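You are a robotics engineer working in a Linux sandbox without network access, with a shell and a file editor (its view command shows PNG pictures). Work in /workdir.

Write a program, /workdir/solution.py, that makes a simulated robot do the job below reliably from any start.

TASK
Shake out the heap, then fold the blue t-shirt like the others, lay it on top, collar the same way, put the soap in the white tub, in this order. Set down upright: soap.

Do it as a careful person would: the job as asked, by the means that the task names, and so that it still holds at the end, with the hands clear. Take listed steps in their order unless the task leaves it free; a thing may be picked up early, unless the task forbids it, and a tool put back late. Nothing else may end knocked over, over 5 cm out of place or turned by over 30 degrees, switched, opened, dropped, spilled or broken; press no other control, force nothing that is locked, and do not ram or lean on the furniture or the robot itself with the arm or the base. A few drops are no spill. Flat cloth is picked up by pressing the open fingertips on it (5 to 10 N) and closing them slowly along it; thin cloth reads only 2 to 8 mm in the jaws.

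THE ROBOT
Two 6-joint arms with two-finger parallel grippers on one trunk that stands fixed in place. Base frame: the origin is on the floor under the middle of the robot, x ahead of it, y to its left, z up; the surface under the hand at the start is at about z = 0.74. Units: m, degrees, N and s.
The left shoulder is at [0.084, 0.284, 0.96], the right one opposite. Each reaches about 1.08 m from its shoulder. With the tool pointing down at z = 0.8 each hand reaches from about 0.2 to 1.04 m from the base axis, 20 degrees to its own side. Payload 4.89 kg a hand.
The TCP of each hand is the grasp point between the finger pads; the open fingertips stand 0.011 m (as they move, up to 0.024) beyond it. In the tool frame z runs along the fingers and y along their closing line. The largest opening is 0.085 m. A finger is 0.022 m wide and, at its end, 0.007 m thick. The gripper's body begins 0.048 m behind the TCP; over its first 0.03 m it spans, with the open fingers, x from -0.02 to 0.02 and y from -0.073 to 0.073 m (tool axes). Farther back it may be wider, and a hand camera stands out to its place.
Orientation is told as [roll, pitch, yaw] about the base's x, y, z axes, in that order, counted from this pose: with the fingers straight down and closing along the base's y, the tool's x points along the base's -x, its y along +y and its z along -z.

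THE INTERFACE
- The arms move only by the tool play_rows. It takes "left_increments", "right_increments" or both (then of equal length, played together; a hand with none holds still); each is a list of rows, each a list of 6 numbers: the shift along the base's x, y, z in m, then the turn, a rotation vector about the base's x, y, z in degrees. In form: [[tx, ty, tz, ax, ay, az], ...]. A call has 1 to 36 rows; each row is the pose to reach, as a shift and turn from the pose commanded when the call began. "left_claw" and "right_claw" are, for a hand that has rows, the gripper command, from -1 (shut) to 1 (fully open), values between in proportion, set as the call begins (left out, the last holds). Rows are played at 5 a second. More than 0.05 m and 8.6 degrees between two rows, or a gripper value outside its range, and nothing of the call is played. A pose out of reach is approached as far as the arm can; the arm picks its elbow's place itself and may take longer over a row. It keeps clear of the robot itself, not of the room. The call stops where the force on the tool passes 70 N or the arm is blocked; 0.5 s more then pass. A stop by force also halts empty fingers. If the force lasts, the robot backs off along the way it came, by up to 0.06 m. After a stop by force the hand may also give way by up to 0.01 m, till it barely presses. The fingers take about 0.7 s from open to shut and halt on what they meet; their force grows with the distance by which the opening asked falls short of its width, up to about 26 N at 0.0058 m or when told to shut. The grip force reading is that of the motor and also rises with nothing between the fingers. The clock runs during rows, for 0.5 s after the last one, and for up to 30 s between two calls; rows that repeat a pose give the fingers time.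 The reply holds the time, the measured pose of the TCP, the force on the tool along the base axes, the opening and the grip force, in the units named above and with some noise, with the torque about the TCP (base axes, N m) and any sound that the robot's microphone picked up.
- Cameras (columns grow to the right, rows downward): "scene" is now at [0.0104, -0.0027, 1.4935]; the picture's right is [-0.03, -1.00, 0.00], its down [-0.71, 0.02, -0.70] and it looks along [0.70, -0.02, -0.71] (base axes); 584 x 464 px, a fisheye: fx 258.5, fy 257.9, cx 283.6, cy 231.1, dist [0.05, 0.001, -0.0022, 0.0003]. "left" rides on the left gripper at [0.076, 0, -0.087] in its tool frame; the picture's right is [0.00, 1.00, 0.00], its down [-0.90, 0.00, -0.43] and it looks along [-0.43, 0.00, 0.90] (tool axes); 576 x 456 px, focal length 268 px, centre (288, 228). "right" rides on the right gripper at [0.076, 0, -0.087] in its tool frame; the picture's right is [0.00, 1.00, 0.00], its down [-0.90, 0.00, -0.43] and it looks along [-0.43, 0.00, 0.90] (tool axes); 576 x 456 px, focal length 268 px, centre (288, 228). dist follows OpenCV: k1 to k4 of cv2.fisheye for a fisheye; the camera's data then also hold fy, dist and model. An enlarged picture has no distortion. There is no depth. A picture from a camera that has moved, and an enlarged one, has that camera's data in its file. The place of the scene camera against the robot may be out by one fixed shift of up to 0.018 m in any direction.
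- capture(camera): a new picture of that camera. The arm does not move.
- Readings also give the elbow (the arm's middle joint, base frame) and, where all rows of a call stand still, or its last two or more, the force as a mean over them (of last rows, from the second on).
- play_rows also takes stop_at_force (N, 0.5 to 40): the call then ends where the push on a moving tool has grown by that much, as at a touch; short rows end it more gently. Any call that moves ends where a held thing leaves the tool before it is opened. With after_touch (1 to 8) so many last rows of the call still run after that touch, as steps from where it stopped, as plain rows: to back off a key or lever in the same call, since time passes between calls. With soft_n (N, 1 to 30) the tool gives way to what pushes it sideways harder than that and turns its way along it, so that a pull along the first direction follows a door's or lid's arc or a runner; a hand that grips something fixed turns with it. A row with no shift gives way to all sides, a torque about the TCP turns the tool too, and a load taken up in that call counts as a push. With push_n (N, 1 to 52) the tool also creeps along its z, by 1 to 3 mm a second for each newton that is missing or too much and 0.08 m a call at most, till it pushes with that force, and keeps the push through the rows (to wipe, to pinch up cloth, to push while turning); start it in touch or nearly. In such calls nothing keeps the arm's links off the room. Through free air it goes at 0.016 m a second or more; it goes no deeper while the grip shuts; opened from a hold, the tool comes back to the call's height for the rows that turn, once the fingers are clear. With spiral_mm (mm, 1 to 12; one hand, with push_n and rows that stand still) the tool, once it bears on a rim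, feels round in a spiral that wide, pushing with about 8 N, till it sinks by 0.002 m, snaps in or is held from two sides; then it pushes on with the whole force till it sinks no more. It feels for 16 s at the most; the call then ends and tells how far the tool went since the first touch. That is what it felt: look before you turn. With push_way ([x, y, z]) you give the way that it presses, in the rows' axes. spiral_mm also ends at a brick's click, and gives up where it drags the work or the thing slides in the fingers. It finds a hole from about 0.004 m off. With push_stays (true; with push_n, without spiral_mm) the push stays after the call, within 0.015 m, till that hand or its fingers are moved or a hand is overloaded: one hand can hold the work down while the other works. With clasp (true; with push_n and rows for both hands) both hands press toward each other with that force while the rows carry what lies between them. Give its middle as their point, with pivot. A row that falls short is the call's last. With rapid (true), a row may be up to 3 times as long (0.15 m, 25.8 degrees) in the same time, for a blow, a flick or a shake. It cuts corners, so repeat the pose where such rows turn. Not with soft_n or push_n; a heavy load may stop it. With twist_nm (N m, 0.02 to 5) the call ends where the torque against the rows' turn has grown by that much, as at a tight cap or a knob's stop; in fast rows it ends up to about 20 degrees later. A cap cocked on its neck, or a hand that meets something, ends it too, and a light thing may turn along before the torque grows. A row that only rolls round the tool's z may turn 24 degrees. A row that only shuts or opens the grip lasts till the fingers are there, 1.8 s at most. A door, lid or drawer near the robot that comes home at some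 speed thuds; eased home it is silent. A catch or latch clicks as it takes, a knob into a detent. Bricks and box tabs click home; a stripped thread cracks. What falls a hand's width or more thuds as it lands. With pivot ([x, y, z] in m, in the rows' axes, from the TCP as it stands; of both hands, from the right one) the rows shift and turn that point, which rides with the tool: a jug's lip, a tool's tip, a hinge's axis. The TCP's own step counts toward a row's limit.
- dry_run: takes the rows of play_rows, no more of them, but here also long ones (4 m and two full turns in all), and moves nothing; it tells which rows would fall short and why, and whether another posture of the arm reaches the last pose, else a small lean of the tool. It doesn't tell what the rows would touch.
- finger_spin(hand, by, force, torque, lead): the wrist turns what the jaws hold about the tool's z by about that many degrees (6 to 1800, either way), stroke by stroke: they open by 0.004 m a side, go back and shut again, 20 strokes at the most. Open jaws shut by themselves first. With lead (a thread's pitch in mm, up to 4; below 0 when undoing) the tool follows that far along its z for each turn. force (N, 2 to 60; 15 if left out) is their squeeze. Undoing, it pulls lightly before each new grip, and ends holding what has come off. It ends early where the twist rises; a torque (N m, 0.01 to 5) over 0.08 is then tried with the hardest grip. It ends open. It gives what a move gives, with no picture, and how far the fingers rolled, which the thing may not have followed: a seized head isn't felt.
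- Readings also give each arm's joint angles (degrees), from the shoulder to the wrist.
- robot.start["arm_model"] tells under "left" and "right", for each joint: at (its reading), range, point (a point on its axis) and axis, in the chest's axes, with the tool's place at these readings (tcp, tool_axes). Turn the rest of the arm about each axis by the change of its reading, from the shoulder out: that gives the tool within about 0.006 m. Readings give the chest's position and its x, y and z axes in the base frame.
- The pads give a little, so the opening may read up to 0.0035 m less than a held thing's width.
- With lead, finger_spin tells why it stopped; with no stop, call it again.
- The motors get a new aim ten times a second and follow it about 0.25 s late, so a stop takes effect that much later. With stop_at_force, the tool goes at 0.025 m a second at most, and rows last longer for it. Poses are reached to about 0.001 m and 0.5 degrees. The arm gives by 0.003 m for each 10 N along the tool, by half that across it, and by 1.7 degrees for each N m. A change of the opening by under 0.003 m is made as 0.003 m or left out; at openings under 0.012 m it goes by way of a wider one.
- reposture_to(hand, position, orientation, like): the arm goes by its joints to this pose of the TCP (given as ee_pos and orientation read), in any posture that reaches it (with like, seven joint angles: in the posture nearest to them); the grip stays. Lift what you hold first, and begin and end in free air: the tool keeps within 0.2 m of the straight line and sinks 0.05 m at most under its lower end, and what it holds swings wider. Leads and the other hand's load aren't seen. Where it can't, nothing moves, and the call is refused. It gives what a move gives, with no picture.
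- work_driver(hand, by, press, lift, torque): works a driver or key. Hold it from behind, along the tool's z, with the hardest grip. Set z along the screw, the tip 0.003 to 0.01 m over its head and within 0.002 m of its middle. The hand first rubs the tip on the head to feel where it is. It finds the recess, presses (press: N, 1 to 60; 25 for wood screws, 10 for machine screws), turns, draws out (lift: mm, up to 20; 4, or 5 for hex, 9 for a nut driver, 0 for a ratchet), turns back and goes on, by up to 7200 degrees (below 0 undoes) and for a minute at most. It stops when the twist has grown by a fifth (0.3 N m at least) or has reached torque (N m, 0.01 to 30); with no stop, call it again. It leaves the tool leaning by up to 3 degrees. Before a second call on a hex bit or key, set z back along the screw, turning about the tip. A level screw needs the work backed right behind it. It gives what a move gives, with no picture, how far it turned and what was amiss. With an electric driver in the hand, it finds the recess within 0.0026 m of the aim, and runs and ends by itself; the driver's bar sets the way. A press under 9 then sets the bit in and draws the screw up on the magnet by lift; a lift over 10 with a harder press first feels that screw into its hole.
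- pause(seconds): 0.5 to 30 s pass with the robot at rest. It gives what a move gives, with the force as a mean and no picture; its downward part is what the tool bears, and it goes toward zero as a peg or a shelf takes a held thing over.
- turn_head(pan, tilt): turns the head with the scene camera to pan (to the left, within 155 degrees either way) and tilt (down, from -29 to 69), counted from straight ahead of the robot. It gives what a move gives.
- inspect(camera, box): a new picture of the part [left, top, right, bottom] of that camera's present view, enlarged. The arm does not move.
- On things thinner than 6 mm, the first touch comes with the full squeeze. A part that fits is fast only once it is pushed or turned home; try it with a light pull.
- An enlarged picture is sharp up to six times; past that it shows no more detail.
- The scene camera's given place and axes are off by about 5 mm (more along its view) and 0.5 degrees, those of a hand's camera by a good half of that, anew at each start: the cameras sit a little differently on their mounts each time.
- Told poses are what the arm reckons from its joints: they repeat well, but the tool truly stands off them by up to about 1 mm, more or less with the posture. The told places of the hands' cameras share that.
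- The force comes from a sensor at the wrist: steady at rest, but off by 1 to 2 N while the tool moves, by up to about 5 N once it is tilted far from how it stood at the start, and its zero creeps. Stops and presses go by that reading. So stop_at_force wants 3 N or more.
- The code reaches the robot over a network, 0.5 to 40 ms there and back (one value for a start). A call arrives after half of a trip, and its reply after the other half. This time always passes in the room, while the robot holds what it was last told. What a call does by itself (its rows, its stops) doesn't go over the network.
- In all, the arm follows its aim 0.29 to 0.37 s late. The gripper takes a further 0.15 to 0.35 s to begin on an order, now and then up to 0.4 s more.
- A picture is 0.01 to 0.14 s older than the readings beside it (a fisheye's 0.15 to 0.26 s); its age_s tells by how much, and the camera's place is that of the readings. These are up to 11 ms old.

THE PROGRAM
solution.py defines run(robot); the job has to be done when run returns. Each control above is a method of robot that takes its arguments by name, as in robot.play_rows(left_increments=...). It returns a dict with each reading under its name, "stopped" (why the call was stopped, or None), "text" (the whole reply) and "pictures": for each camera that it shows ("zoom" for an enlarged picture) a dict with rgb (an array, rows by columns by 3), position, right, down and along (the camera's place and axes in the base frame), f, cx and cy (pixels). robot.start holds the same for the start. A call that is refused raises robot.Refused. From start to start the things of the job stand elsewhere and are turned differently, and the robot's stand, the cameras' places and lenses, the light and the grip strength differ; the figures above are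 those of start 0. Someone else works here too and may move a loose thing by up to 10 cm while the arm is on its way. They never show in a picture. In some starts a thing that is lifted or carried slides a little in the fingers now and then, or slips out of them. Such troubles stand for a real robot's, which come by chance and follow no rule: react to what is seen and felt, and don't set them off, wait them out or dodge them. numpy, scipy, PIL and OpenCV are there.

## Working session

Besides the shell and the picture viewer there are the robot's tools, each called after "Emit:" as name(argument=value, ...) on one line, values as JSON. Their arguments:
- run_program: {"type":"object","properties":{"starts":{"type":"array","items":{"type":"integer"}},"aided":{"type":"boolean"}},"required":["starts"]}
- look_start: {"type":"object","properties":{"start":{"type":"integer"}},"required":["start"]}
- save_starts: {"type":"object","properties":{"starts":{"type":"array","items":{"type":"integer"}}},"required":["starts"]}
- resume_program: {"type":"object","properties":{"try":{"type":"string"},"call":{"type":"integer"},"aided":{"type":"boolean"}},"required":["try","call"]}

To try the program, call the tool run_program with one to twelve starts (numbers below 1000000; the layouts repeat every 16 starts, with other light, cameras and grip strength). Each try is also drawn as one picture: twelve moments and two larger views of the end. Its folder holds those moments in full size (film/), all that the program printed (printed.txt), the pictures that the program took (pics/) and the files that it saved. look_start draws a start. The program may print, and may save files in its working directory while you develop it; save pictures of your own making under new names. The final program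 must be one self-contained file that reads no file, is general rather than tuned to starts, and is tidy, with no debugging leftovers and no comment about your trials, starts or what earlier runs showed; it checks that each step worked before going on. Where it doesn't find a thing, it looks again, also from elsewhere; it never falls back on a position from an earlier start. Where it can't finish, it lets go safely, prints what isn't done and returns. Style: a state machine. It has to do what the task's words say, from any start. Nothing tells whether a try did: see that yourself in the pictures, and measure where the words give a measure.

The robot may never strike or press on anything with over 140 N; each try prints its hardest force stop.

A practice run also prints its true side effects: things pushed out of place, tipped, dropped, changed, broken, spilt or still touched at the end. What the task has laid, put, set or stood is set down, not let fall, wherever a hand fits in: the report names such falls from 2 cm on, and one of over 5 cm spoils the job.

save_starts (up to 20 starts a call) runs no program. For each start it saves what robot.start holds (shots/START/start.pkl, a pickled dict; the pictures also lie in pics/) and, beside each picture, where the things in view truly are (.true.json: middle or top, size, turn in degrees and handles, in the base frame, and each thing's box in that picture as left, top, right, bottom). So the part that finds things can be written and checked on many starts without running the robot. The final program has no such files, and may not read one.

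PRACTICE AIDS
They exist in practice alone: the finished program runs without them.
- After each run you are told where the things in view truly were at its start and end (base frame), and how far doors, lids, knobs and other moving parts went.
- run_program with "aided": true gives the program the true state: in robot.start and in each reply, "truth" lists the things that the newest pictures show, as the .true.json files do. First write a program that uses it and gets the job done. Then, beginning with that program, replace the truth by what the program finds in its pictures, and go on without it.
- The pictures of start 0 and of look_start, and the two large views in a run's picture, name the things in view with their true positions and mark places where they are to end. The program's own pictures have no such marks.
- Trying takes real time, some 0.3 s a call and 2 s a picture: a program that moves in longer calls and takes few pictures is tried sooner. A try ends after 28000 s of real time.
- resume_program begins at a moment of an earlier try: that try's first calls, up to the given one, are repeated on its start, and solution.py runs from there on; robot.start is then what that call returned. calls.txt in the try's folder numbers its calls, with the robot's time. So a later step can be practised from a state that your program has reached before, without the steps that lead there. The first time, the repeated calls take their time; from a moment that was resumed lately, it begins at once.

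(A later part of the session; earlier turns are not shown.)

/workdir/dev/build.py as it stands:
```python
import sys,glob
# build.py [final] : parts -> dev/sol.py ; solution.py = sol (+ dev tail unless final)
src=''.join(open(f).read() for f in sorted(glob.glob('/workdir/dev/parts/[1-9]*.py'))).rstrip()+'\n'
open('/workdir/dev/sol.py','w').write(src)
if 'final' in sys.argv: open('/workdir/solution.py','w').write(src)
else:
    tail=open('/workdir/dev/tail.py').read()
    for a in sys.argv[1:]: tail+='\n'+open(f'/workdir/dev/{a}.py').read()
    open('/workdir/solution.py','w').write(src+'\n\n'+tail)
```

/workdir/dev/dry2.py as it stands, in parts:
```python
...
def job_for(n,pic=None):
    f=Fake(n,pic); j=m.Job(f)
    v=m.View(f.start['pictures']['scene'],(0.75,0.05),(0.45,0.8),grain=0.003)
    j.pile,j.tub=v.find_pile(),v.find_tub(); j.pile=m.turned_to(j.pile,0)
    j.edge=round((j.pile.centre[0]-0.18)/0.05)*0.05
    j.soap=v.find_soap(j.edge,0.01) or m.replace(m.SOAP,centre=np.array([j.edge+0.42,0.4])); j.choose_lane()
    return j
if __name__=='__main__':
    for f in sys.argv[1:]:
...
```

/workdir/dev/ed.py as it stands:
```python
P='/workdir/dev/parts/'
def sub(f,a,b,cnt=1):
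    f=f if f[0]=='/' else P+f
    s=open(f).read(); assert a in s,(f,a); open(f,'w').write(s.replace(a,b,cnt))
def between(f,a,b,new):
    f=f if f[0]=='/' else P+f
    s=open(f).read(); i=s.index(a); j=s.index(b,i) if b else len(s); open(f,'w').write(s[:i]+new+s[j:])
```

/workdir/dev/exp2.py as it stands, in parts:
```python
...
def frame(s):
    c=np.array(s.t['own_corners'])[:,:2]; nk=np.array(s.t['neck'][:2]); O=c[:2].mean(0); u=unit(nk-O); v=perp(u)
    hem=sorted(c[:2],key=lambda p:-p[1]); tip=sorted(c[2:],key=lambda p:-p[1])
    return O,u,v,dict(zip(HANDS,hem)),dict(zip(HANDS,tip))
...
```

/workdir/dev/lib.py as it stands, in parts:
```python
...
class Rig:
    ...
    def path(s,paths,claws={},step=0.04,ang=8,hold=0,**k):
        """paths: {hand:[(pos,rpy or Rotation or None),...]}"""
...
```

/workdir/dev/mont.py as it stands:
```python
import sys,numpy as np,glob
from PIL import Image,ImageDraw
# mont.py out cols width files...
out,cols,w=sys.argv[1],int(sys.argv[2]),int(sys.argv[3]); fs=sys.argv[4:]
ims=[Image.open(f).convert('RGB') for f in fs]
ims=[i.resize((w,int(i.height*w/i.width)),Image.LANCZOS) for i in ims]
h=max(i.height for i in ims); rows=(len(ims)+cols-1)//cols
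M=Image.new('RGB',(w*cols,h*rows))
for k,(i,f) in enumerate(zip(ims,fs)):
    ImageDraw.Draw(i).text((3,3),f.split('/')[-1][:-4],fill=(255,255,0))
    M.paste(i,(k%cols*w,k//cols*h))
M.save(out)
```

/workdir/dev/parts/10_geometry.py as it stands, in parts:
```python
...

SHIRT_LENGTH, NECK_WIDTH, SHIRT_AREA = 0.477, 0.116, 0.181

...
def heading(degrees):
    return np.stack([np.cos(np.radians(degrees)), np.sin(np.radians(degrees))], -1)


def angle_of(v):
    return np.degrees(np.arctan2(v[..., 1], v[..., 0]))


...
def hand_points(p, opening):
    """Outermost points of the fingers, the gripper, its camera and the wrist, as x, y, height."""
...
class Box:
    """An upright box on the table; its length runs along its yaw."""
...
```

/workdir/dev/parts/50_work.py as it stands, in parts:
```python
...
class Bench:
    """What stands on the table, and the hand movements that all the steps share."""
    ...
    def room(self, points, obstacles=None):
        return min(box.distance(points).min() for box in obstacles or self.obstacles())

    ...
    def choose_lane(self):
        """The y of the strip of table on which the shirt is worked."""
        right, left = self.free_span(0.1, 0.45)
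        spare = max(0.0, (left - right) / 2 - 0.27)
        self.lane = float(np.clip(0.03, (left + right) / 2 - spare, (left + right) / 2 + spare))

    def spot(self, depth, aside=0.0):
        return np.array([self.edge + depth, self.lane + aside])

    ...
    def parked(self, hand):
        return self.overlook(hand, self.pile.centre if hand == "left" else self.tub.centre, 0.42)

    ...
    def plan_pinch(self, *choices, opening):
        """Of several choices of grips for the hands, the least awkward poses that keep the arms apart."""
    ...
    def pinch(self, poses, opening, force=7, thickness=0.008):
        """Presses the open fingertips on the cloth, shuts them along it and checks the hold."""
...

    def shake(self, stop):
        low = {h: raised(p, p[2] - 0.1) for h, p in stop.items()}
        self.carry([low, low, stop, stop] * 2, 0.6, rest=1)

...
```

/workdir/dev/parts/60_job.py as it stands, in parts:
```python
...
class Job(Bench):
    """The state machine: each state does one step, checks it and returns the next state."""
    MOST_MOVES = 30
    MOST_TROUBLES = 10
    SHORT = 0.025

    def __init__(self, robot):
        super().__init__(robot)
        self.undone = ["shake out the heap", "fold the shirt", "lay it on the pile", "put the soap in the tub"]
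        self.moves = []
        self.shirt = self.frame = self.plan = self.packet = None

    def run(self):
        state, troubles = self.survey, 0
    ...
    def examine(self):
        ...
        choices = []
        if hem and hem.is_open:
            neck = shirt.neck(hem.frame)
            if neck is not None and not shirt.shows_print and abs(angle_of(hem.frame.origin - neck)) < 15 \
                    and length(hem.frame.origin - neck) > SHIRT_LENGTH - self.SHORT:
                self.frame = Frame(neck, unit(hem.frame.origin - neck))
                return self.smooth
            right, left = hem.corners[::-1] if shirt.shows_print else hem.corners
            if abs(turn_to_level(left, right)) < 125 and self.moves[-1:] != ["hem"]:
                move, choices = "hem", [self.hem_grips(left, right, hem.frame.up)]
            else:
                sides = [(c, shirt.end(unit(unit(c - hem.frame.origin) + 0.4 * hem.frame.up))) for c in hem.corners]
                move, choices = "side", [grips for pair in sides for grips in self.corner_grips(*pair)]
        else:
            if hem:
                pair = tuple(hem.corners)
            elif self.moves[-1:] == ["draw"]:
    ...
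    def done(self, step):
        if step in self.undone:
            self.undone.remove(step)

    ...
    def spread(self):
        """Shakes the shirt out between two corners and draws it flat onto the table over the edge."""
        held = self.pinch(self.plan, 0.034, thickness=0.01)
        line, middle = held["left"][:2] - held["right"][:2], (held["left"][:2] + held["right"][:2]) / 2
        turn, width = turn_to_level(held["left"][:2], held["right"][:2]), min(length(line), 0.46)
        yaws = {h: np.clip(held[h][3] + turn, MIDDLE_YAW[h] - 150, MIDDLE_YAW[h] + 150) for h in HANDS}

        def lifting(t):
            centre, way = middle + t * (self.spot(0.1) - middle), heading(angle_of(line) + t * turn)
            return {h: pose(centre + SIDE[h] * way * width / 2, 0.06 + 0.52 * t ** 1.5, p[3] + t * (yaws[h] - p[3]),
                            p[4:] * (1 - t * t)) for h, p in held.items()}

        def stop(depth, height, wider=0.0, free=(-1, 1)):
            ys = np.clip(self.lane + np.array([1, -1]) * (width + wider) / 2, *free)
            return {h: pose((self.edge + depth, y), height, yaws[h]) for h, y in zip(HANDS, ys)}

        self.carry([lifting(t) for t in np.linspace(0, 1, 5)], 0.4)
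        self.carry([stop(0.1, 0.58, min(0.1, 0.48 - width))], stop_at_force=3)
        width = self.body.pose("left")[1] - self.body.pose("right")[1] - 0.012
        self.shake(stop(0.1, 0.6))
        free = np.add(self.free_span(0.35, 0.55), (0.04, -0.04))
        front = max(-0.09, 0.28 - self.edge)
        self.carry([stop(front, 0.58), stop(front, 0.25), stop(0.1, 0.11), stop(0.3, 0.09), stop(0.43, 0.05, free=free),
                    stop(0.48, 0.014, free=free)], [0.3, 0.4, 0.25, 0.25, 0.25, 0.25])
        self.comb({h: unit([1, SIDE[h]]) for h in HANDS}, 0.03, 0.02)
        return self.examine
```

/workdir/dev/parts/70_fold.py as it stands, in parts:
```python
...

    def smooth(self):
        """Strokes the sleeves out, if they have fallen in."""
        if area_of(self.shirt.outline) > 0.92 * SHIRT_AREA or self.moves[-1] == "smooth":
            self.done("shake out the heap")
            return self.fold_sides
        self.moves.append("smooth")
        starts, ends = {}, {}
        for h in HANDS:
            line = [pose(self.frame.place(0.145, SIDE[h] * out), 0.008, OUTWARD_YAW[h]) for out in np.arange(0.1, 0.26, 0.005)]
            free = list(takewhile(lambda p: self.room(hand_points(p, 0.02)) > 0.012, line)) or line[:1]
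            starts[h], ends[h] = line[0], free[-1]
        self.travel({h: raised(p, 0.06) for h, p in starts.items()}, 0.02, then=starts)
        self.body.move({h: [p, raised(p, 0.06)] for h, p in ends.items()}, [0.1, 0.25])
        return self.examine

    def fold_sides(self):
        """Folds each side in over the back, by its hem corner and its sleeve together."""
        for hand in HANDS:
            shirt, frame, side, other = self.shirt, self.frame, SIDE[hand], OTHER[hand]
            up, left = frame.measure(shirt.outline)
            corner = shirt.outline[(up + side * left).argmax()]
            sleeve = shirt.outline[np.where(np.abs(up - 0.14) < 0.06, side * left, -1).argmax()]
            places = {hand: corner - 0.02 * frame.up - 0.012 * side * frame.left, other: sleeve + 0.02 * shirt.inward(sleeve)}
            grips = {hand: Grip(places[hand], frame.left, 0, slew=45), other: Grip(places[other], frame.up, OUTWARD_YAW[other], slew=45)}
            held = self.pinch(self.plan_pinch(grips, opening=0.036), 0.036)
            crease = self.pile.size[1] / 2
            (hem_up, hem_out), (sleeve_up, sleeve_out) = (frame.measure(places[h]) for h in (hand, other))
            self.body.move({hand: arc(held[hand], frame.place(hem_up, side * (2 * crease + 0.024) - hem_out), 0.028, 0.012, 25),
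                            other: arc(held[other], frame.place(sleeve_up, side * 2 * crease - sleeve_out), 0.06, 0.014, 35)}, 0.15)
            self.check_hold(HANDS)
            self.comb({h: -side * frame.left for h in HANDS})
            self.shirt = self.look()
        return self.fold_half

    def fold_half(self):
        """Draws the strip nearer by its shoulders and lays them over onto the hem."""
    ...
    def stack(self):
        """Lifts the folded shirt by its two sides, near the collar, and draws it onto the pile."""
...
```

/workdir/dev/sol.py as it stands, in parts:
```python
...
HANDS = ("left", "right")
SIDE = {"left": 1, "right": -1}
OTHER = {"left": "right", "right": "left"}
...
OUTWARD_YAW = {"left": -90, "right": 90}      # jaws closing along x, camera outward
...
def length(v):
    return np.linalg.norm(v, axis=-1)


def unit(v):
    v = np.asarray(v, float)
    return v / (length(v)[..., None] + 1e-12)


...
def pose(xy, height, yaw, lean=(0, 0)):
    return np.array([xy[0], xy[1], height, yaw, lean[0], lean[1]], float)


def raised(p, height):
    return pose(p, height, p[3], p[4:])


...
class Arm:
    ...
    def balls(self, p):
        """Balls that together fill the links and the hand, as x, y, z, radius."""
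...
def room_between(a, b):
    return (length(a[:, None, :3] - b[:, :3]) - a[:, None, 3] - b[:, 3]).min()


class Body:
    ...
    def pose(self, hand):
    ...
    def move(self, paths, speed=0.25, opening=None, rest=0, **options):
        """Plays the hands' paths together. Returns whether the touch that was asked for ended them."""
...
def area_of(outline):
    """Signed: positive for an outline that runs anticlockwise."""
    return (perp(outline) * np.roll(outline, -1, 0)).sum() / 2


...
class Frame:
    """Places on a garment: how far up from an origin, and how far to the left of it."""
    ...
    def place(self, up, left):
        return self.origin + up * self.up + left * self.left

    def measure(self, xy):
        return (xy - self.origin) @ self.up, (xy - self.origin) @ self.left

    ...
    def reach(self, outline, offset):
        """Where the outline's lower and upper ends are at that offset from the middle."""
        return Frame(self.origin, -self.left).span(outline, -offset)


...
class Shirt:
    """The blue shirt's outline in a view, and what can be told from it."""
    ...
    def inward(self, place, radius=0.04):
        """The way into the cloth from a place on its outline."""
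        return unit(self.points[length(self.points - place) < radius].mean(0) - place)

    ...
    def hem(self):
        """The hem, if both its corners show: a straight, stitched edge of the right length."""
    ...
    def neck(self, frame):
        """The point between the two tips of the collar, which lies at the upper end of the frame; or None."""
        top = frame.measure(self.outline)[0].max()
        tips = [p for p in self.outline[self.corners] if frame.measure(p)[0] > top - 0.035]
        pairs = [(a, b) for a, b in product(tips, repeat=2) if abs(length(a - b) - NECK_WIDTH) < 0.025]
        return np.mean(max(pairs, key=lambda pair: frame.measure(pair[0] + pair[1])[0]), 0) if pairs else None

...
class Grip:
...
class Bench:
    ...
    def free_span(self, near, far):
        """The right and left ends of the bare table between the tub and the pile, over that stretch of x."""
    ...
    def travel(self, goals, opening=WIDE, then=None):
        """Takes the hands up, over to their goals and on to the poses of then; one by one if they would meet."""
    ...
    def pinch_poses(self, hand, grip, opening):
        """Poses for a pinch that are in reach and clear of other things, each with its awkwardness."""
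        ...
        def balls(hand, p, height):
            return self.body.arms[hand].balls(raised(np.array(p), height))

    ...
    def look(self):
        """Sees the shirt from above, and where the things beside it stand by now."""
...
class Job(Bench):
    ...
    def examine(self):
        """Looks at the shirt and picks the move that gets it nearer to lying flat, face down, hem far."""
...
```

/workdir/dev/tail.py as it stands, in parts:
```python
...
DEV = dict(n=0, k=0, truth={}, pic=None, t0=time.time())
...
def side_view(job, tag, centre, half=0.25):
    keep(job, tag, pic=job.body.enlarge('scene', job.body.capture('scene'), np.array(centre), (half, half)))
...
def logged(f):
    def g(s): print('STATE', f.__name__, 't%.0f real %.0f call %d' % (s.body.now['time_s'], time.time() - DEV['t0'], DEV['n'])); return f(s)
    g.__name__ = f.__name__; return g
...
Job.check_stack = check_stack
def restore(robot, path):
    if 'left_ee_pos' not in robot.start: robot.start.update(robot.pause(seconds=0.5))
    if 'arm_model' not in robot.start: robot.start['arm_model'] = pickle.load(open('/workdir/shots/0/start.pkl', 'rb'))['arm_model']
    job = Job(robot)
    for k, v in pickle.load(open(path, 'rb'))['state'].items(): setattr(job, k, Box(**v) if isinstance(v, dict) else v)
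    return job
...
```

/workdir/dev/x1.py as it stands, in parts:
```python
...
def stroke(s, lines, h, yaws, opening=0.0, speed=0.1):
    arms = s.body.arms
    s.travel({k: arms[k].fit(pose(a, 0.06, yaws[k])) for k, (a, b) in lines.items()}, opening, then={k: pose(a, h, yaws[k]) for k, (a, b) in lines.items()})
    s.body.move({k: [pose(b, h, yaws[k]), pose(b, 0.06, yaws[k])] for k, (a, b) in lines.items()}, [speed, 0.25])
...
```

View /workdir/dev/v/m.png

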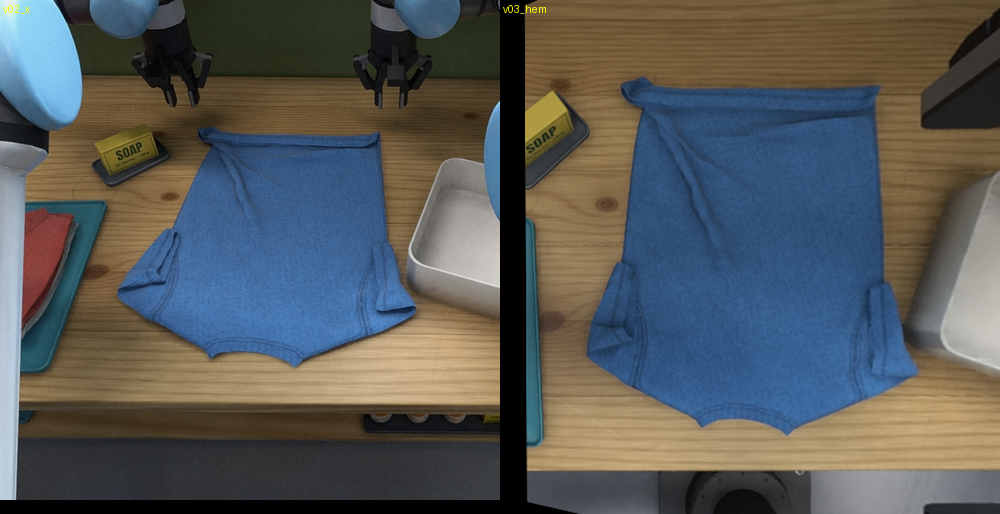

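```bash
cd /workdir && cat > dev/x3.py <<'EOF'
def flick(s, prof, out, opening, yaws, lean=0):
    sh = s.look(); hem = sh.hem(); n = sh.neck(hem.frame); f = Frame(n, unit(hem.frame.origin - n))
    print('length', [round(f.reach(sh.outline, o)[1], 3) for o in (-0.13, -0.07, 0, 0.07, 0.13)])
    if f.reach(sh.outline, 0)[1] > 0.472: return True
    P = {h: [pose(f.place(f.reach(sh.outline, SIDE[h] * out)[1] + d, SIDE[h] * out), z, yaws[h], lean * f.up) for d, z in prof] for h in HANDS}
    s.travel({h: raised(p[0], 0.06) for h, p in P.items()}, opening, then={h: p[0] for h, p in P.items()})
    s.body.move({h: p[1:] for h, p in P.items()}, 0.06)
def main(robot):
    s = restore(robot, '/workdir/runs/020_start7/v06_spread.pkl'); s.moves = ['side']
    s.examine()()
    flick(s, [(-0.05, 0.006), (-0.02, 0.006), (-0.005, 0.016), (0.03, 0.016), (0.04, 0.04)], 0.1, 0.0, OUTWARD_YAW, 20) or \
    flick(s, [(-0.05, 0.005), (-0.018, 0.005), (-0.005, 0.022), (0.03, 0.022), (0.04, 0.04)], 0.1, 0.0, OUTWARD_YAW, 35)
    sh = s.look(); hem = sh.hem(); print('length', length(hem.frame.origin - sh.neck(hem.frame)))
EOF
python3 dev/build.py x3
```

```text
(no output)
```

Emit:
resume_program(try="020_start7", call=69, aided=true)

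```text
start 7: the program ran to its end; ended at 177 s after 27 calls; force stops 0; side effects: none; picture: runs/024_start7/film.png
truly, at the start (base frame, m): blue t-shirt middle [0.615, 0.18, 0.775], its own corners (two of the hem, then the upper outer ends) [[0.534, 0.185, 0.742], [0.61, 0.203, 0.741], [0.632, 0.082, 0.741], [0.554, 0.253, 0.743]], the middle of its top edge [0.706, 0.127, 0.741], 17% lying open; soap middle [0.783, 0.413, 0.772], turned 127.0 degrees; wash tub top [0.576, -0.235, 0.744], turned -109.0 degrees; white tub middle [0.576, -0.235, 0.777], turned -109.0 degrees; folded red t-shirt middle [0.523, 0.544, 0.775], turned -87.0 degrees; folded white t-shirt middle [0.532, 0.549, 0.754], turned -88.0 degrees; t-shirt tray middle [0.527, 0.545, 0.746], turned -88.0 degrees; green shorts middle [0.527, 1.017, 0.777], its own corners (two of the hem, then the upper outer ends) [[0.475, 1.026, 0.745], [0.48, 0.909, 0.745], [0.588, 0.894, 0.747], [0.615, 1.044, 0.747]], the middle of its top edge [0.543, 0.939, 0.745], 18% lying open; red tub middle [0.526, 1.008, 0.777], turned -90.0 degrees
truly, at the end (base frame, m): blue t-shirt middle [0.647, 0.138, 0.744], its own corners (two of the hem, then the upper outer ends) [[0.916, 0.285, 0.75], [0.865, -0.011, 0.752], [0.485, -0.023, 0.753], [0.539, 0.312, 0.756]], the middle of its top edge [0.427, 0.149, 0.742], 90% lying open; soap middle [0.783, 0.413, 0.772], turned 127.0 degrees; wash tub top [0.576, -0.235, 0.744], turned -109.0 degrees; white tub middle [0.576, -0.235, 0.777], turned -109.0 degrees
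```

```bash
cd /workdir && cut -c1-170 runs/024_start7/log.txt | tail -n +14; python3 dev/mont.py dev/v/m.png 3 500 runs/024_start7/v0[2-9]*.png
```

```text
  #14 t167 l(0.551 0.213 0.461|-90 -0 -0) F0,0,0 o85.1 r(0.572 -0.217 0.420|90 -0 0) F-0,0,-0 o85.1
PIC v02_hem call 17 ([[0.85, 0.296, 0.778], [0.83, -0.017, 0.756], [0.477, -0.027, 0.753], [0.527, 0.311, 0.756]], [0.419, 0.145, 0.742], 0.84, 0.778)
  lane 0.143 hem ([[0.86, -0.03], [0.87, 0.3]], True) print False tub [ 0.572 -0.237] soap [0.784 0.417]
length [np.float64(0.45), np.float64(0.45), np.float64(0.452), np.float64(0.451), np.float64(0.451)]
  #18 t170 l(0.813 0.235 0.007|-90 20 -1) F0,1,0 o0.0 r(0.804 0.036 0.006|90 20 -1) F0,-1,0 o0.0
  #19 t173 l(0.902 0.233 0.039|-90 20 -1) F-1,1,-1 o0.0 r(0.893 0.033 0.040|90 20 -1) F-1,-2,-1 o0.0
  #20 t175 l(0.550 0.213 0.460|-90 0 -0) F-0,0,0 o85.1 r(0.572 -0.216 0.420|90 0 -0) F-1,-0,-0 o85.1
PIC v03_hem call 23 ([[0.916, 0.285, 0.75], [0.865, -0.011, 0.752], [0.485, -0.023, 0.753], [0.539, 0.312, 0.756]], [0.427, 0.149, 0.742], 0.9, 0.766)
  lane 0.143 hem ([[0.9, -0.02], [0.92, 0.29]], True) print False tub [ 0.572 -0.237] soap [0.784 0.417]
length [np.float64(0.486), np.float64(0.484), np.float64(0.486), np.float64(0.488), np.float64(0.491)]
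  #24 t177 l(0.551 0.212 0.460|-90 -0 0) F-0,0,0 o85.1 r(0.571 -0.217 0.420|90 -0 -0) F-0,-0,-0 o85.1
PIC v04_hem call 27 ([[0.916, 0.285, 0.75], [0.865, -0.011, 0.752], [0.485, -0.023, 0.753], [0.539, 0.312, 0.756]], [0.427, 0.149, 0.742], 0.9, 0.766)
  lane 0.143 hem ([[0.9, -0.02], [0.92, 0.29]], True) print False tub [ 0.572 -0.237] soap [0.784 0.417]
length 0.4921994162384853
END real 133
```

View /workdir/dev/v/m.png

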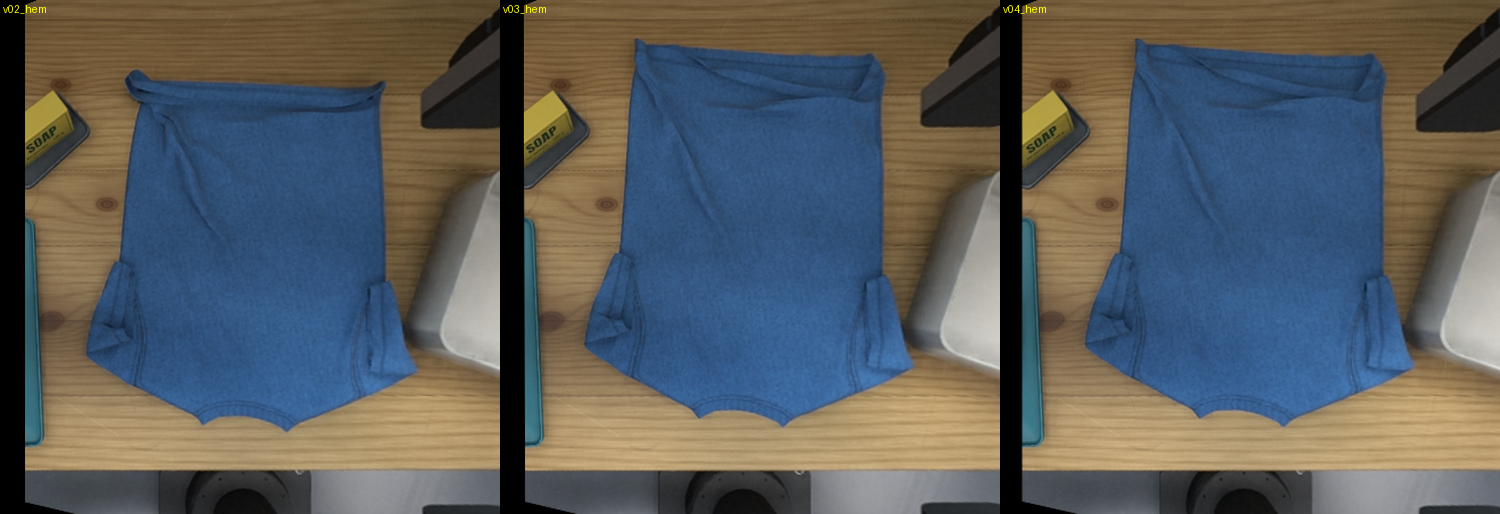

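```bash
cd /workdir && python3 - <<'EOF'
import sys; sys.path.insert(0,'dev')
from ed import *
sub('10_geometry.py','0.477, 0.116, 0.181','0.488, 0.116, 0.181')
sub('50_work.py','''    def shake(self''','''    def stroke(self, paths, speed, opening=0.0):
        """Runs the fingertips along their paths over the cloth, and lifts them off."""
        self.travel({h: raised(path[0], 0.06) for h, path in paths.items()}, opening, then={h: path[0] for h, path in paths.items()})
        self.body.move({h: [*path[1:], raised(path[-1], 0.05)] for h, path in paths.items()},
                       [speed] * (max(map(len, paths.values())) - 1) + [0.25])

    def shake(self''')
sub('60_job.py','''            if neck is not None and not shirt.shows_print and abs(angle_of(hem.frame.origin - neck)) < 15 \\
                    and length(hem.frame.origin - neck) > SHIRT_LENGTH - self.SHORT:
                self.frame = Frame(neck, unit(hem.frame.origin - neck))
                return self.smooth
''','''            if neck is not None and not shirt.shows_print and abs(angle_of(hem.frame.origin - neck)) < 15:
                self.frame = Frame(neck, unit(hem.frame.origin - neck))
                smoothed = len(list(takewhile("smooth".__eq__, reversed(self.moves))))
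                if smoothed and self.frame.reach(shirt.outline, 0)[1] > SHIRT_LENGTH - 0.018 \\
                        and area_of(shirt.outline) > SHIRT_AREA * (0.92 if smoothed == 1 else 0.85):
                    self.done("shake out the heap")
                    return self.fold_sides
                if smoothed < 3:
                    return self.smooth
''')
sub('60_job.py','''self.moves[-1:] != ["hem"]:''','''self.moves[-1:] != ["smooth"]:''')
sub('60_job.py','''    SHORT = 0.025
''','')
between('70_fold.py','''    def smooth(''','''    def fold_sides(''','''    def smooth(self):
        """Flicks the hem over where it has turned back, and strokes the sleeves out."""
        self.moves.append("smooth")
        frame = self.frame
        end = min(frame.reach(self.shirt.outline, 0)[1], SHIRT_LENGTH - 0.03)
        sleeves = {}
        for h in HANDS:
            line = [pose(frame.place(0.145, SIDE[h] * out), 0.008, OUTWARD_YAW[h]) for out in np.arange(0.1, 0.26, 0.005)]
            sleeves[h] = [line[0], [line[0], *takewhile(lambda p: self.room(hand_points(p, 0.02)) > 0.012, line)][-1]]
        self.stroke(sleeves, 0.1, 0.02)
        for out in (0.09, 0.12):
            self.stroke({h: [pose(frame.place(end + step, SIDE[h] * out), height, OUTWARD_YAW[h], 20 * frame.up)
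                             for step, height in ((-0.05, 0.006), (-0.02, 0.006), (-0.005, 0.016), (0.035, 0.016))] for h in HANDS}, 0.07)
        return self.examine

''')
sub('/workdir/dev/tail.py',"def restore(","""_comb = Bench.comb
def comb(s, ways, *a, **k):
    if DEV.get('watch') and not isinstance(DEV.get('state'), type(None)) and DEV['state'] in DEV['watch']:
        side_view(s, 'held_' + DEV['state'], np.mean([s.body.pose(h)[:2] for h in ways], 0) - [0.05, 0], 0.22)
    return _comb(s, ways, *a, **k)
Bench.comb = comb
def restore(""")
sub('/workdir/dev/tail.py',"def g(s): print(","def g(s): DEV['state'] = f.__name__; print(")
EOF
cat > dev/x4.py <<'EOF'
def go(s, state):
    while state: state = state()
def main(robot):
    s = restore(robot, '/workdir/runs/020_start7/v06_spread.pkl'); s.moves = ['side']; DEV['watch'] = ('fold_sides', 'fold_half', 'stack')
    go(s, s.examine)
EOF
cat > dev/dry3.py <<'EOF'
"dry run of the folding steps on a synthetic shirt in every layout"
from dry2 import *
import cv2
class V:
    def lifted(s,o,h): return o
def poly(pts):
    pts=np.array(pts); out=[]
    for a,b in zip(pts,np.roll(pts,-1,0)): out+=list(np.linspace(a,b,int(np.linalg.norm(b-a)/0.002)+2)[:-1])
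    return np.array(out)
FULL=[(0,0.058),(0.047,0.142),(0.134,0.257),(0.22,0.2),(0.21,0.157),(0.488,0.157)]; STRIP=[(0,0.058),(0.027,0.105),(0.488,0.105)]
def shirt(j,l,r):
    s=m.Shirt.__new__(m.Shirt); f=j.frame
    s.outline=poly([f.place(u,-v) for u,v in r]+[f.place(u,v) for u,v in l[::-1]]); s.view=V()
    g=np.array([(x,y) for x in np.arange(0.2,1.2,0.006) for y in np.arange(-0.3,0.6,0.006)])
    from matplotlib.path import Path
    s.points=g[Path(s.outline).contains_points(g)]; return s
try: import matplotlib
except ImportError:
    def shirt(j,l,r):
        s=m.Shirt.__new__(m.Shirt); f=j.frame
        s.outline=poly([f.place(u,-v) for u,v in r]+[f.place(u,v) for u,v in l[::-1]]); s.view=V()
        im=np.zeros((400,400),np.uint8); cv2.fillPoly(im,[np.round((s.outline+[0,0.5])/0.004).astype(np.int32)],1)
        s.points=np.argwhere(im)[:,::-1]*0.004-[0,0.5]; return s
if __name__=='__main__':
  verbose='-v' in sys.argv
  import io,contextlib
  for n in [int(a) for a in sys.argv[1:] if a!='-v'] or range(16):
    j=job_for(n); j.frame=m.Frame(j.spot(0.06),m.heading(0.)); j.shirt=shirt(j,FULL,FULL); j.moves=['hem']
    seq=[shirt(j,STRIP,FULL),shirt(j,STRIP,STRIP)]
    j.look=lambda: (j.travel({'left':m.pose(j.spot(0.2,0.07),0.46,-90),'right':j.parked('right')}),seq.pop(0))[1]
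    buf=io.StringIO(); t=time.time()
    with contextlib.redirect_stdout(buf):
        try:
            j.smooth(); j.fold_sides(); j.fold_half()
            x=np.mean([j.body.pose(h)[0] for h in m.HANDS])-0.03
            j.frame=m.Frame(np.array([x-0.235,j.lane]),m.heading(0.)); P=[(0,0.105),(0.235,0.105)]; j.shirt=shirt(j,P,P)
            j.packet=m.Box((0.235,0.21,0.015),centre=np.array([x-0.1175,j.lane]),yaw=0.0); j.stack()
        except m.Trouble as e: print('TROUBLE',e)
    L=buf.getvalue().split('\n'); print('== %d E%.2f lane %.2f pile'%(n,j.edge,j.lane),j.pile.centre.round(2),'cpu %.1f'%(time.time()-t))
    print('\n'.join(l[:130] for l in L if verbose or not l.startswith('  #')).replace('\nSTATE ','|').replace(' real ',' ')[:6000 if verbose else 400])
EOF
python3 dev/build.py x4; cd dev; python3 dry3.py 2>&1 | sed 's/ t[0-9]* [0-9]* call [0-9]*//g; s/ t[0-9]* real [0-9]* call [0-9]*//g'
```

```text
== 0 E0.35 lane 0.17 pile [0.52 0.52] cpu 0.2
STATE smooth|fold_sides
TROUBLE the cloth cannot be reached where it should be pinched

== 1 E0.35 lane 0.09 pile [0.55 0.45] cpu 0.3
STATE smooth|fold_sides
TROUBLE the cloth cannot be reached where it should be pinched

== 2 E0.45 lane 0.03 pile [0.64 0.38] cpu 0.2
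STATE smooth|fold_sides
TROUBLE the cloth cannot be reached where it should be pinched

== 3 E0.50 lane 0.15 pile [0.68 0.56] cpu 0.3
STATE smooth
!!! out of reach right -0.013473210880440178
!!! out of reach right -0.007665473351794128
!!! out of reach right -0.0005055157402583665|fold_sides
TROUBLE the cloth cannot be reached where it should be pinched

== 4 E0.50 lane 0.01 pile [0.67 0.43] cpu 0.3
STATE smooth|fold_sides
  gap 0.018
  gap -0.007
TROUBLE the cloth cannot be reached where it should be pinched

== 5 E0.45 lane -0.00 pile [0.63 0.4 ] cpu 0.6
STATE smooth|fold_sides
  gap -0.008|fold_half|stack

== 6 E0.40 lane 0.11 pile [0.59 0.52] cpu 0.3
STATE smooth|fold_sides
TROUBLE the cloth cannot be reached where it should be pinched

== 7 E0.35 lane 0.17 pile [0.54 0.57] cpu 0.4
STATE smooth|fold_sides
TROUBLE the cloth cannot be reached where it should be pinched

== 8 E0.35 lane 0.05 pile [0.54 0.43] cpu 0.6
STATE smooth|fold_sides|fold_half|stack

== 9 E0.45 lane 0.08 pile [0.62 0.42] cpu 0.2
STATE smooth|fold_sides
TROUBLE the cloth cannot be reached where it should be pinched

== 10 E0.40 lane 0.09 pile [0.57 0.54] cpu 0.4
STATE smooth|fold_sides
TROUBLE the cloth cannot be reached where it should be pinched

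== 11 E0.35 lane 0.22 pile [0.55 0.6 ] cpu 1.3
STATE smooth|fold_sides|fold_half|stack

== 12 E0.50 lane 0.10 pile [0.7  0.58] cpu 0.9
STATE smooth|fold_sides
  gap 0.027
!!! out of reach right -0.001978566406118709
!!! out of reach right -0.0021482796165127604|fold_half|stack

== 13 E0.45 lane 0.06 pile [0.62 0.47] cpu 0.8
STATE smooth|fold_sides|fold_half|stack

== 14 E0.50 lane 0.06 pile [0.66 0.47] cpu 0.4
STATE smooth|fold_sides
  gap 0.028
TROUBLE the cloth cannot be reached where it should be pinched

== 15 E0.50 lane -0.01 pile [0.67 0.44] cpu 0.5
STATE smooth|fold_sides
  gap 0.012
TROUBLE the cloth cannot be reached where it should be pinched
```

```bash
cd /workdir/dev && cat > t_side.py <<'EOF'
from dry3 import *
from itertools import product
for n in range(16):
    j=job_for(n); f=j.frame=m.Frame(j.spot(0.06),m.heading(0.)); o=[]
    for hand in m.HANDS:
        side,other=m.SIDE[hand],m.OTHER[hand]; A=j.body.arms
        H=j.pinch_poses(hand,m.Grip(f.place(0.468,side*0.145),f.left,0,slew=45),0.036); r=[]
        for up,out in ((0.14,0.237),(0.14,0.2),(0.13,0.16)):
            S=j.pinch_poses(other,m.Grip(f.place(up,side*out),f.up,m.OUTWARD_YAW[other],slew=45),0.036)
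            hb=[(c,A[hand].balls(p),A[hand].balls(m.raised(p,0.11))) for c,p in H[:30:2]]; sb=[(c,A[other].balls(p),A[other].balls(m.raised(p,0.11))) for c,p in S[::2]]
            g=[min(m.room_between(a[1],b[1]),m.room_between(a[2],b[2])) for a,b in product(hb,sb)]
            r.append('%d:%.3f'%(len(S),max(g,default=-1)))
        o.append('%s H%d %s'%(hand[0],len(H),' '.join(r)))
    print(n,'E%.2f lane %.2f'%(j.edge,j.lane),np.round(j.free_span(0.1,0.3)-np.array(j.lane),2),' | '.join(o))
EOF
python3 t_side.py
```

```text
0 E0.35 lane 0.17 [-0.23  0.23] l H80 0:-1.000 77:0.132 80:0.152 | r H79 0:-1.000 61:0.169 80:0.189
1 E0.35 lane 0.09 [-0.23  0.23] l H80 0:-1.000 80:0.141 80:0.132 | r H80 3:0.126 72:0.163 80:0.186
2 E0.45 lane 0.03 [-0.22  0.22] l H54 0:-1.000 80:0.131 80:0.147 | r H53 0:-1.000 55:0.134 80:0.147
3 E0.50 lane 0.15 [-0.28  0.28] l H50 9:0.082 21:0.096 42:0.126 | r H0 77:-1.000 80:-1.000 80:-1.000
4 E0.50 lane 0.01 [-0.19  0.28] l H18 78:0.085 80:0.094 80:0.114 | r H27 0:-1.000 0:-1.000 77:0.154
5 E0.45 lane -0.00 [-0.27  0.27] l H55 80:0.107 80:0.137 80:0.141 | r H62 65:0.114 80:0.129 80:0.136
6 E0.40 lane 0.11 [-0.17  0.27] l H66 67:0.103 80:0.119 80:0.136 | r H62 0:-1.000 0:-1.000 47:0.172
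7 E0.35 lane 0.17 [-0.22  0.27] l H78 50:0.113 77:0.122 80:0.140 | r H75 0:-1.000 54:0.160 80:0.194
8 E0.35 lane 0.05 [-0.24  0.25] l H80 6:0.126 80:0.151 80:0.167 | r H80 6:0.143 74:0.163 80:0.179
9 E0.45 lane 0.08 [-0.21  0.21] l H64 0:-1.000 8:0.123 80:0.139 | r H43 0:-1.000 18:0.142 80:0.162
10 E0.40 lane 0.09 [-0.2   0.32] l H80 80:0.105 80:0.125 80:0.132 | r H72 0:-1.000 34:0.154 80:0.177
11 E0.35 lane 0.22 [-0.25  0.26] l H80 17:0.111 45:0.118 76:0.128 | r H57 56:0.149 80:0.170 80:0.184
12 E0.50 lane 0.10 [-0.24  0.34] l H38 27:0.078 42:0.102 75:0.122 | r H9 11:0.059 80:0.084 80:0.106
13 E0.45 lane 0.06 [-0.24  0.29] l H60 75:0.103 80:0.120 80:0.136 | r H48 2:0.109 75:0.137 80:0.155
14 E0.50 lane 0.06 [-0.22  0.27] l H28 43:0.076 68:0.096 80:0.104 | r H12 0:-1.000 54:0.107 80:0.131
15 E0.50 lane -0.01 [-0.19  0.32] l H6 80:0.059 80:0.059 80:0.078 | r H31 0:-1.000 0:-1.000 56:0.144
```

```bash
cd /workdir && python3 - <<'EOF'
import sys; sys.path.insert(0,'dev')
from ed import *
sub('50_work.py','(left - right) / 2 - 0.27)','(left - right) / 2 - 0.245)')
sub('70_fold.py','''            places = {hand: corner - 0.02 * frame.up - 0.012 * side * frame.left, other: sleeve + 0.02 * shirt.inward(sleeve)}
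            grips = {hand: Grip(places[hand], frame.left, 0, slew=45), other: Grip(places[other], frame.up, OUTWARD_YAW[other], slew=45)}
            held = self.pinch(self.plan_pinch(grips, opening=0.036), 0.036)
            crease = self.pile.size[1] / 2
            (hem_up, hem_out), (sleeve_up, sleeve_out) = (frame.measure(places[h]) for h in (hand, other))
''','''            hem_grip = Grip(corner - 0.02 * frame.up - 0.012 * side * frame.left, frame.left, 0, slew=45)
            grips = (Grip(sleeve + depth * shirt.inward(sleeve, 0.08), frame.up, OUTWARD_YAW[other], slew=45)
                     for depth in (0.02, 0.04, 0.06, 0.08, 0.1))
            plans = (self.plan_pinch({hand: hem_grip, other: grip}, opening=0.036) for grip in grips)
            held = self.pinch(next(filter(None, plans), None), 0.036)
            crease = self.pile.size[1] / 2
            (hem_up, hem_out), (sleeve_up, sleeve_out) = (frame.measure(held[h][:2]) for h in (hand, other))
''')
sub('60_job.py','''stop(0.43, 0.05, free=free),
                    stop(0.48, 0.014, free=free)]''','''stop(end - 0.04, 0.05, free=free),
                    stop(end, 0.014, free=free)]''')
sub('60_job.py','''        front = max(-0.09, 0.28 - self.edge)
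''','''        front = max(-0.09, 0.28 - self.edge)
        end = 0.43 if self.moves[-1] == "hem" and self.shirt.shows_print else 0.48
''')
EOF
sed -i 's/j.spot(0.06)/j.spot(0.03)/' dev/dry3.py; python3 dev/build.py x4; cd dev; python3 dry3.py 2>&1 | sed 's/ t[0-9]* [0-9]* call [0-9]*//g; s/ t[0-9]* real [0-9]* call [0-9]*//g' | tr '\n' ' ' | sed 's/== /\n/g'; python3 dry3.py -v 5 | cut -c1-125
```

```text
0 E0.35 lane 0.17 pile [0.52 0.52] cpu 1.2 STATE smooth|fold_sides|fold_half|stack  
1 E0.35 lane 0.09 pile [0.55 0.45] cpu 1.2 STATE smooth|fold_sides|fold_half|stack  
2 E0.45 lane 0.03 pile [0.64 0.38] cpu 1.2 STATE smooth|fold_sides|fold_half|stack  
3 E0.50 lane 0.13 pile [0.68 0.56] cpu 0.8 STATE smooth|fold_sides   gap 0.020|fold_half|stack  
4 E0.50 lane 0.01 pile [0.67 0.43] cpu 1.0 STATE smooth|fold_sides|fold_half|stack  
5 E0.45 lane 0.02 pile [0.63 0.4 ] cpu 0.8 STATE smooth|fold_sides   gap 0.025|fold_half|stack  
6 E0.40 lane 0.11 pile [0.59 0.52] cpu 1.2 STATE smooth|fold_sides|fold_half|stack  
7 E0.35 lane 0.17 pile [0.54 0.57] cpu 1.1 STATE smooth|fold_sides|fold_half|stack  
8 E0.35 lane 0.05 pile [0.54 0.43] cpu 0.8 STATE smooth|fold_sides|fold_half|stack  
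9 E0.45 lane 0.08 pile [0.62 0.42] cpu 1.3 STATE smooth|fold_sides|fold_half|stack  
10 E0.40 lane 0.09 pile [0.57 0.54] cpu 1.1 STATE smooth|fold_sides|fold_half|stack  
11 E0.35 lane 0.21 pile [0.55 0.6 ] cpu 0.9 STATE smooth|fold_sides|fold_half|stack  
12 E0.50 lane 0.10 pile [0.7  0.58] cpu 0.8 STATE smooth|fold_sides   gap 0.025|fold_half|stack  
13 E0.45 lane 0.06 pile [0.62 0.47] cpu 0.8 STATE smooth|fold_sides|fold_half|stack  
14 E0.50 lane 0.06 pile [0.66 0.47] cpu 1.0 STATE smooth|fold_sides   gap 0.025|fold_half|stack  
15 E0.50 lane -0.01 pile [0.67 0.44] cpu 1.2 STATE smooth|fold_sides|fold_half|stack  == 5 E0.45 lane 0.02 pile [0.63 0.4 ] cpu 0.8
STATE smooth t0 0 call 0
  #1 t2 l(0.625 0.115 0.008|-90 -0 -0) F0,0,0 o20.0 r(0.625 -0.085 0.008|90 -0 -0) F0,0,0 o20.0 
  #2 t5 l(0.625 0.240 0.050|-90 -0 -0) F0,0,0 o20.0 r(0.625 -0.240 0.050|90 -0 -0) F0,0,0 o20.0 
  #3 t6 l(0.888 0.105 0.006|-90 20 0) F0,0,0 o3.0 r(0.888 -0.075 0.006|90 20 -0) F0,0,0 o3.0 
  #4 t9 l(0.973 0.105 0.050|-90 20 0) F0,0,0 o3.0 r(0.973 -0.075 0.050|90 20 -0) F0,0,0 o3.0 
  #5 t10 l(0.888 0.135 0.006|-90 20 0) F0,0,0 o3.0 r(0.888 -0.105 0.006|90 20 -0) F0,0,0 o3.0 
  #6 t13 l(0.973 0.135 0.050|-90 20 0) F0,0,0 o3.0 r(0.973 -0.105 0.050|90 20 -0) F0,0,0 o3.0 |fold_sides t13 0 call 6
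  gap 0.025
  #7 t16 l(0.948 0.160 0.008|0 9 -0) F0,0,0 o36.0 r(0.617 0.252 0.010|105 -5 17) F0,0,0 o36.0 
  #8 t17 l(0.948 0.160 0.008|0 9 -0) F0,0,0 o36.0 r(0.617 0.252 0.010|105 -5 17) F0,0,0 o36.0 
  #9 t18 l(0.948 0.160 0.008|0 9 -0) F0,0,0 o3.0 r(0.617 0.252 0.010|105 -5 17) F0,0,0 o3.0 
  #10 t21 l(0.948 0.098 0.012|-0 17 19) F0,0,0 o3.0 r(0.617 -0.018 0.014|105 0 35) F0,0,0 o3.0 
  #11 t21 l(0.948 0.098 0.012|-0 17 19) F0,0,0 o25.0 r(0.617 -0.018 0.014|105 0 35) F0,0,0 o25.0 
  #12 t23 l(0.948 0.048 0.072|-0 22 16) F0,0,0 o25.0 r(0.617 -0.068 0.074|105 0 35) F0,0,0 o25.0 
  #13 t25 l(0.650 0.085 0.460|-90 -0 -0) F0,0,0 o85.0 r(0.639 -0.423 0.420|90 -0 -0) F0,0,0 o85.0 
  #14 t27 l(0.617 -0.222 0.010|-90 0 -18) F0,0,0 o36.0 r(0.948 -0.130 0.008|0 9 -0) F0,0,0 o36.0 
  #15 t28 l(0.617 -0.222 0.010|-90 0 -18) F0,0,0 o36.0 r(0.948 -0.130 0.008|0 9 -0) F0,0,0 o36.0 
  #16 t29 l(0.617 -0.222 0.010|-90 0 -18) F0,0,0 o3.0 r(0.948 -0.130 0.008|0 9 -0) F0,0,0 o3.0 
  #17 t32 l(0.617 0.048 0.014|-90 0 -35) F0,0,0 o3.0 r(0.948 -0.068 0.012|0 19 -18) F0,0,0 o3.0 
  #18 t32 l(0.617 0.048 0.014|-90 0 -35) F0,0,0 o25.0 r(0.948 -0.068 0.012|0 19 -18) F0,0,0 o25.0 
  #19 t34 l(0.617 0.098 0.074|-90 0 -35) F0,0,0 o25.0 r(0.948 -0.018 0.072|0 26 -14) F0,0,0 o25.0 
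  #20 t36 l(0.650 0.085 0.460|-90 -0 -0) F0,0,0 o85.0 r(0.639 -0.423 0.420|90 -0 -0) F0,0,0 o85.0 |fold_half t36 1 call 20
  #21 t38 l(0.508 0.093 0.013|-90 -0 -0) F0,0,0 o44.0 r(0.508 -0.063 0.013|90 -0 -0) F0,0,0 o44.0 
  #22 t39 l(0.508 0.093 0.013|-90 -0 -0) F0,0,0 o44.0 r(0.508 -0.063 0.013|90 -0 -0) F0,0,0 o44.0 
  #23 t40 l(0.508 0.093 0.013|-90 -0 -0) F0,0,0 o3.0 r(0.508 -0.063 0.013|90 -0 -0) F0,0,0 o3.0 
  #24 t42 l(0.328 0.093 0.033|-90 -0 -0) F0,0,0 o3.0 r(0.328 -0.063 0.033|90 -0 -0) F0,0,0 o3.0 
  #25 t46 l(0.754 0.093 0.022|-90 -33 -3) F0,0,0 o3.0 r(0.754 -0.063 0.022|90 -31 5) F0,0,0 o3.0 
  #26 t47 l(0.754 0.093 0.022|-90 -33 -3) F0,0,0 o25.0 r(0.754 -0.063 0.022|90 -31 5) F0,0,0 o25.0 
  #27 t48 l(0.804 0.093 0.082|-90 -22 -8) F0,0,0 o25.0 r(0.804 -0.063 0.082|90 -20 10) F0,0,0 o25.0 |stack t48 1 call 27
  #28 t50 l(0.734 0.103 0.023|0 -0 -10) F0,0,0 o55.0 r(0.734 -0.073 0.023|180 -0 10) F0,0,0 o55.0 
  #29 t51 l(0.734 0.103 0.023|0 -0 -10) F0,0,0 o55.0 r(0.734 -0.073 0.023|180 -0 10) F0,0,0 o55.0 
  #30 t52 l(0.734 0.103 0.023|0 -0 -10) F0,0,0 o3.0 r(0.734 -0.073 0.023|180 -0 10) F0,0,0 o3.0 
  #31 t55 l(0.594 0.106 0.275|0 -0 -25) F0,0,0 o3.0 r(0.594 -0.076 0.275|180 -0 25) F0,0,0 o3.0 
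  #32 t60 l(0.693 0.505 0.060|9 4 -25) F0,0,0 o3.0 r(0.722 0.326 0.060|189 -0 29) F0,0,0 o3.0 
  #33 t61 l(0.693 0.505 0.060|9 4 -25) F0,0,0 o35.0 r(0.722 0.326 0.060|189 -0 29) F0,0,0 o35.0 
  #34 t62 l(0.684 0.555 0.120|9 4 -25) F0,0,0 o35.0 r(0.731 0.277 0.120|189 -0 29) F0,0,0 o35.0 
```

Emit:
resume_program(try="020_start7", call=69, aided=true)

```text
start 7: the program ran to its end; ended at 244 s after 64 calls; force stops 0; side effects: beach tee is still touched; picture: runs/025_start7/film.png
truly, at the start (base frame, m): blue t-shirt middle [0.615, 0.18, 0.775], its own corners (two of the hem, then the upper outer ends) [[0.534, 0.185, 0.742], [0.61, 0.203, 0.741], [0.632, 0.082, 0.741], [0.554, 0.253, 0.743]], the middle of its top edge [0.706, 0.127, 0.741], 17% lying open; soap middle [0.783, 0.413, 0.772], turned 127.0 degrees; wash tub top [0.576, -0.235, 0.744], turned -109.0 degrees; white tub middle [0.576, -0.235, 0.777], turned -109.0 degrees; folded red t-shirt middle [0.523, 0.544, 0.775], turned -87.0 degrees; folded white t-shirt middle [0.532, 0.549, 0.754], turned -88.0 degrees; t-shirt tray middle [0.527, 0.545, 0.746], turned -88.0 degrees; green shorts middle [0.527, 1.017, 0.777], its own corners (two of the hem, then the upper outer ends) [[0.475, 1.026, 0.745], [0.48, 0.909, 0.745], [0.588, 0.894, 0.747], [0.615, 1.044, 0.747]], the middle of its top edge [0.543, 0.939, 0.745], 18% lying open; red tub middle [0.526, 1.008, 0.777], turned -90.0 degrees
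truly, at the end (base frame, m): blue t-shirt middle [0.589, 0.227, 0.75], its own corners (two of the hem, then the upper outer ends) [[0.842, 0.196, 0.759], [0.789, 0.077, 0.758], [0.513, 0.351, 0.763], [0.565, 0.284, 0.751]], the middle of its top edge [0.383, 0.263, 0.742], 46% lying open; soap middle [0.783, 0.413, 0.772], turned 127.0 degrees; wash tub top [0.576, -0.235, 0.744], turned -109.0 degrees; folded red t-shirt middle [0.523, 0.546, 0.775], turned -87.0 degrees; t-shirt tray middle [0.527, 0.548, 0.746], turned -87.0 degrees; small dish middle [0.783, 0.413, 0.745], turned 132.0 degrees; white tub middle [0.576, -0.235, 0.777], turned -109.0 degrees
```

```bash
cd /workdir && grep -v '^  #\|^  lane' runs/025_start7/log.txt | cut -c1-190; python3 dev/mont.py dev/v/m.png 5 370 runs/025_start7/v*.png
```

```text
PIC v01_side call 4 ([[0.902, 0.304, 0.752], [0.572, 0.338, 0.741], [0.414, 0.002, 0.744], [0.877, -0.026, 0.75]], [0.681, -0.102, 0.745], 0.84, 0.779)
STATE spread t137 real 3 call 4
PIC v02_hem call 17 ([[0.797, 0.301, 0.77], [0.787, -0.022, 0.752], [0.441, -0.057, 0.762], [0.483, 0.309, 0.754]], [0.373, 0.152, 0.742], 0.84, 0.77)
STATE smooth t163 real 109 call 17
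PIC v03_smooth call 27 ([[0.869, 0.296, 0.746], [0.824, -0.017, 0.751], [0.45, -0.048, 0.762], [0.568, 0.381, 0.751]], [0.386, 0.161, 0.744], 0.91, 0.766)
STATE smooth t180 real 161 call 27
PIC v04_smooth call 37 ([[0.877, 0.316, 0.744], [0.787, 0.009, 0.748], [0.401, -0.016, 0.751], [0.585, 0.418, 0.757]], [0.379, 0.27, 0.742], 0.93, 0.775)
STATE fold_sides t197 real 208 call 37
PIC v05_held_fold_sides call 43 ([[0.859, 0.243, 0.753], [0.794, 0.015, 0.748], [0.41, -0.014, 0.751], [0.541, 0.268, 0.767]], [0.379, 0.271, 0.742], 0.75, 0.786)
PIC v06_smooth call 49 ([[0.848, 0.21, 0.764], [0.794, 0.015, 0.748], [0.409, -0.017, 0.749], [0.545, 0.249, 0.77]], [0.37, 0.261, 0.742], 0.71, 0.778)
PIC v07_held_fold_sides call 55 ([[0.849, 0.208, 0.764], [0.81, 0.074, 0.757], [0.493, 0.28, 0.77], [0.566, 0.278, 0.75]], [0.374, 0.265, 0.742], 0.47, 0.779)
PIC v08_smooth call 61 ([[0.849, 0.207, 0.764], [0.808, 0.092, 0.758], [0.516, 0.356, 0.759], [0.567, 0.285, 0.75]], [0.375, 0.271, 0.742], 0.46, 0.769)
STATE fold_half t236 real 406 call 61
Traceback (most recent call last):
  File "solution.py", line 1118, in run
    try: main(robot)
         ~~~~^^^^^^^
  File "solution.py", line 1126, in main
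    go(s, s.examine)
    ~~^^^^^^^^^^^^^^
  File "solution.py", line 1123, in go
    while state: state = state()
                         ~~~~~^^
  File "solution.py", line 1095, in g
    def g(s): DEV['state'] = f.__name__; print('STATE', f.__name__, 't%.0f real %.0f call %d' % (s.body.now['time_s'], time.time() - DEV['t0'], DEV['n'])); return f(s)
                                                                                                                                                                   ~^^^
  File "solution.py", line 999, in fold_half
    held = self.pinch(self.plan_pinch({h: Grip(places[h], frame.up, OUTWARD_YAW[h], slew=15) for h in HANDS}, opening=0.044),
  File "solution.py", line 723, in pinch
    self.check_hold(poses)
    ~~~~~~~~~~~~~~~^^^^^^^
  File "solution.py", line 728, in check_hold
    raise Trouble("a hand does not hold the cloth")
<run_path>.Trouble: a hand does not hold the cloth
END real 435
```

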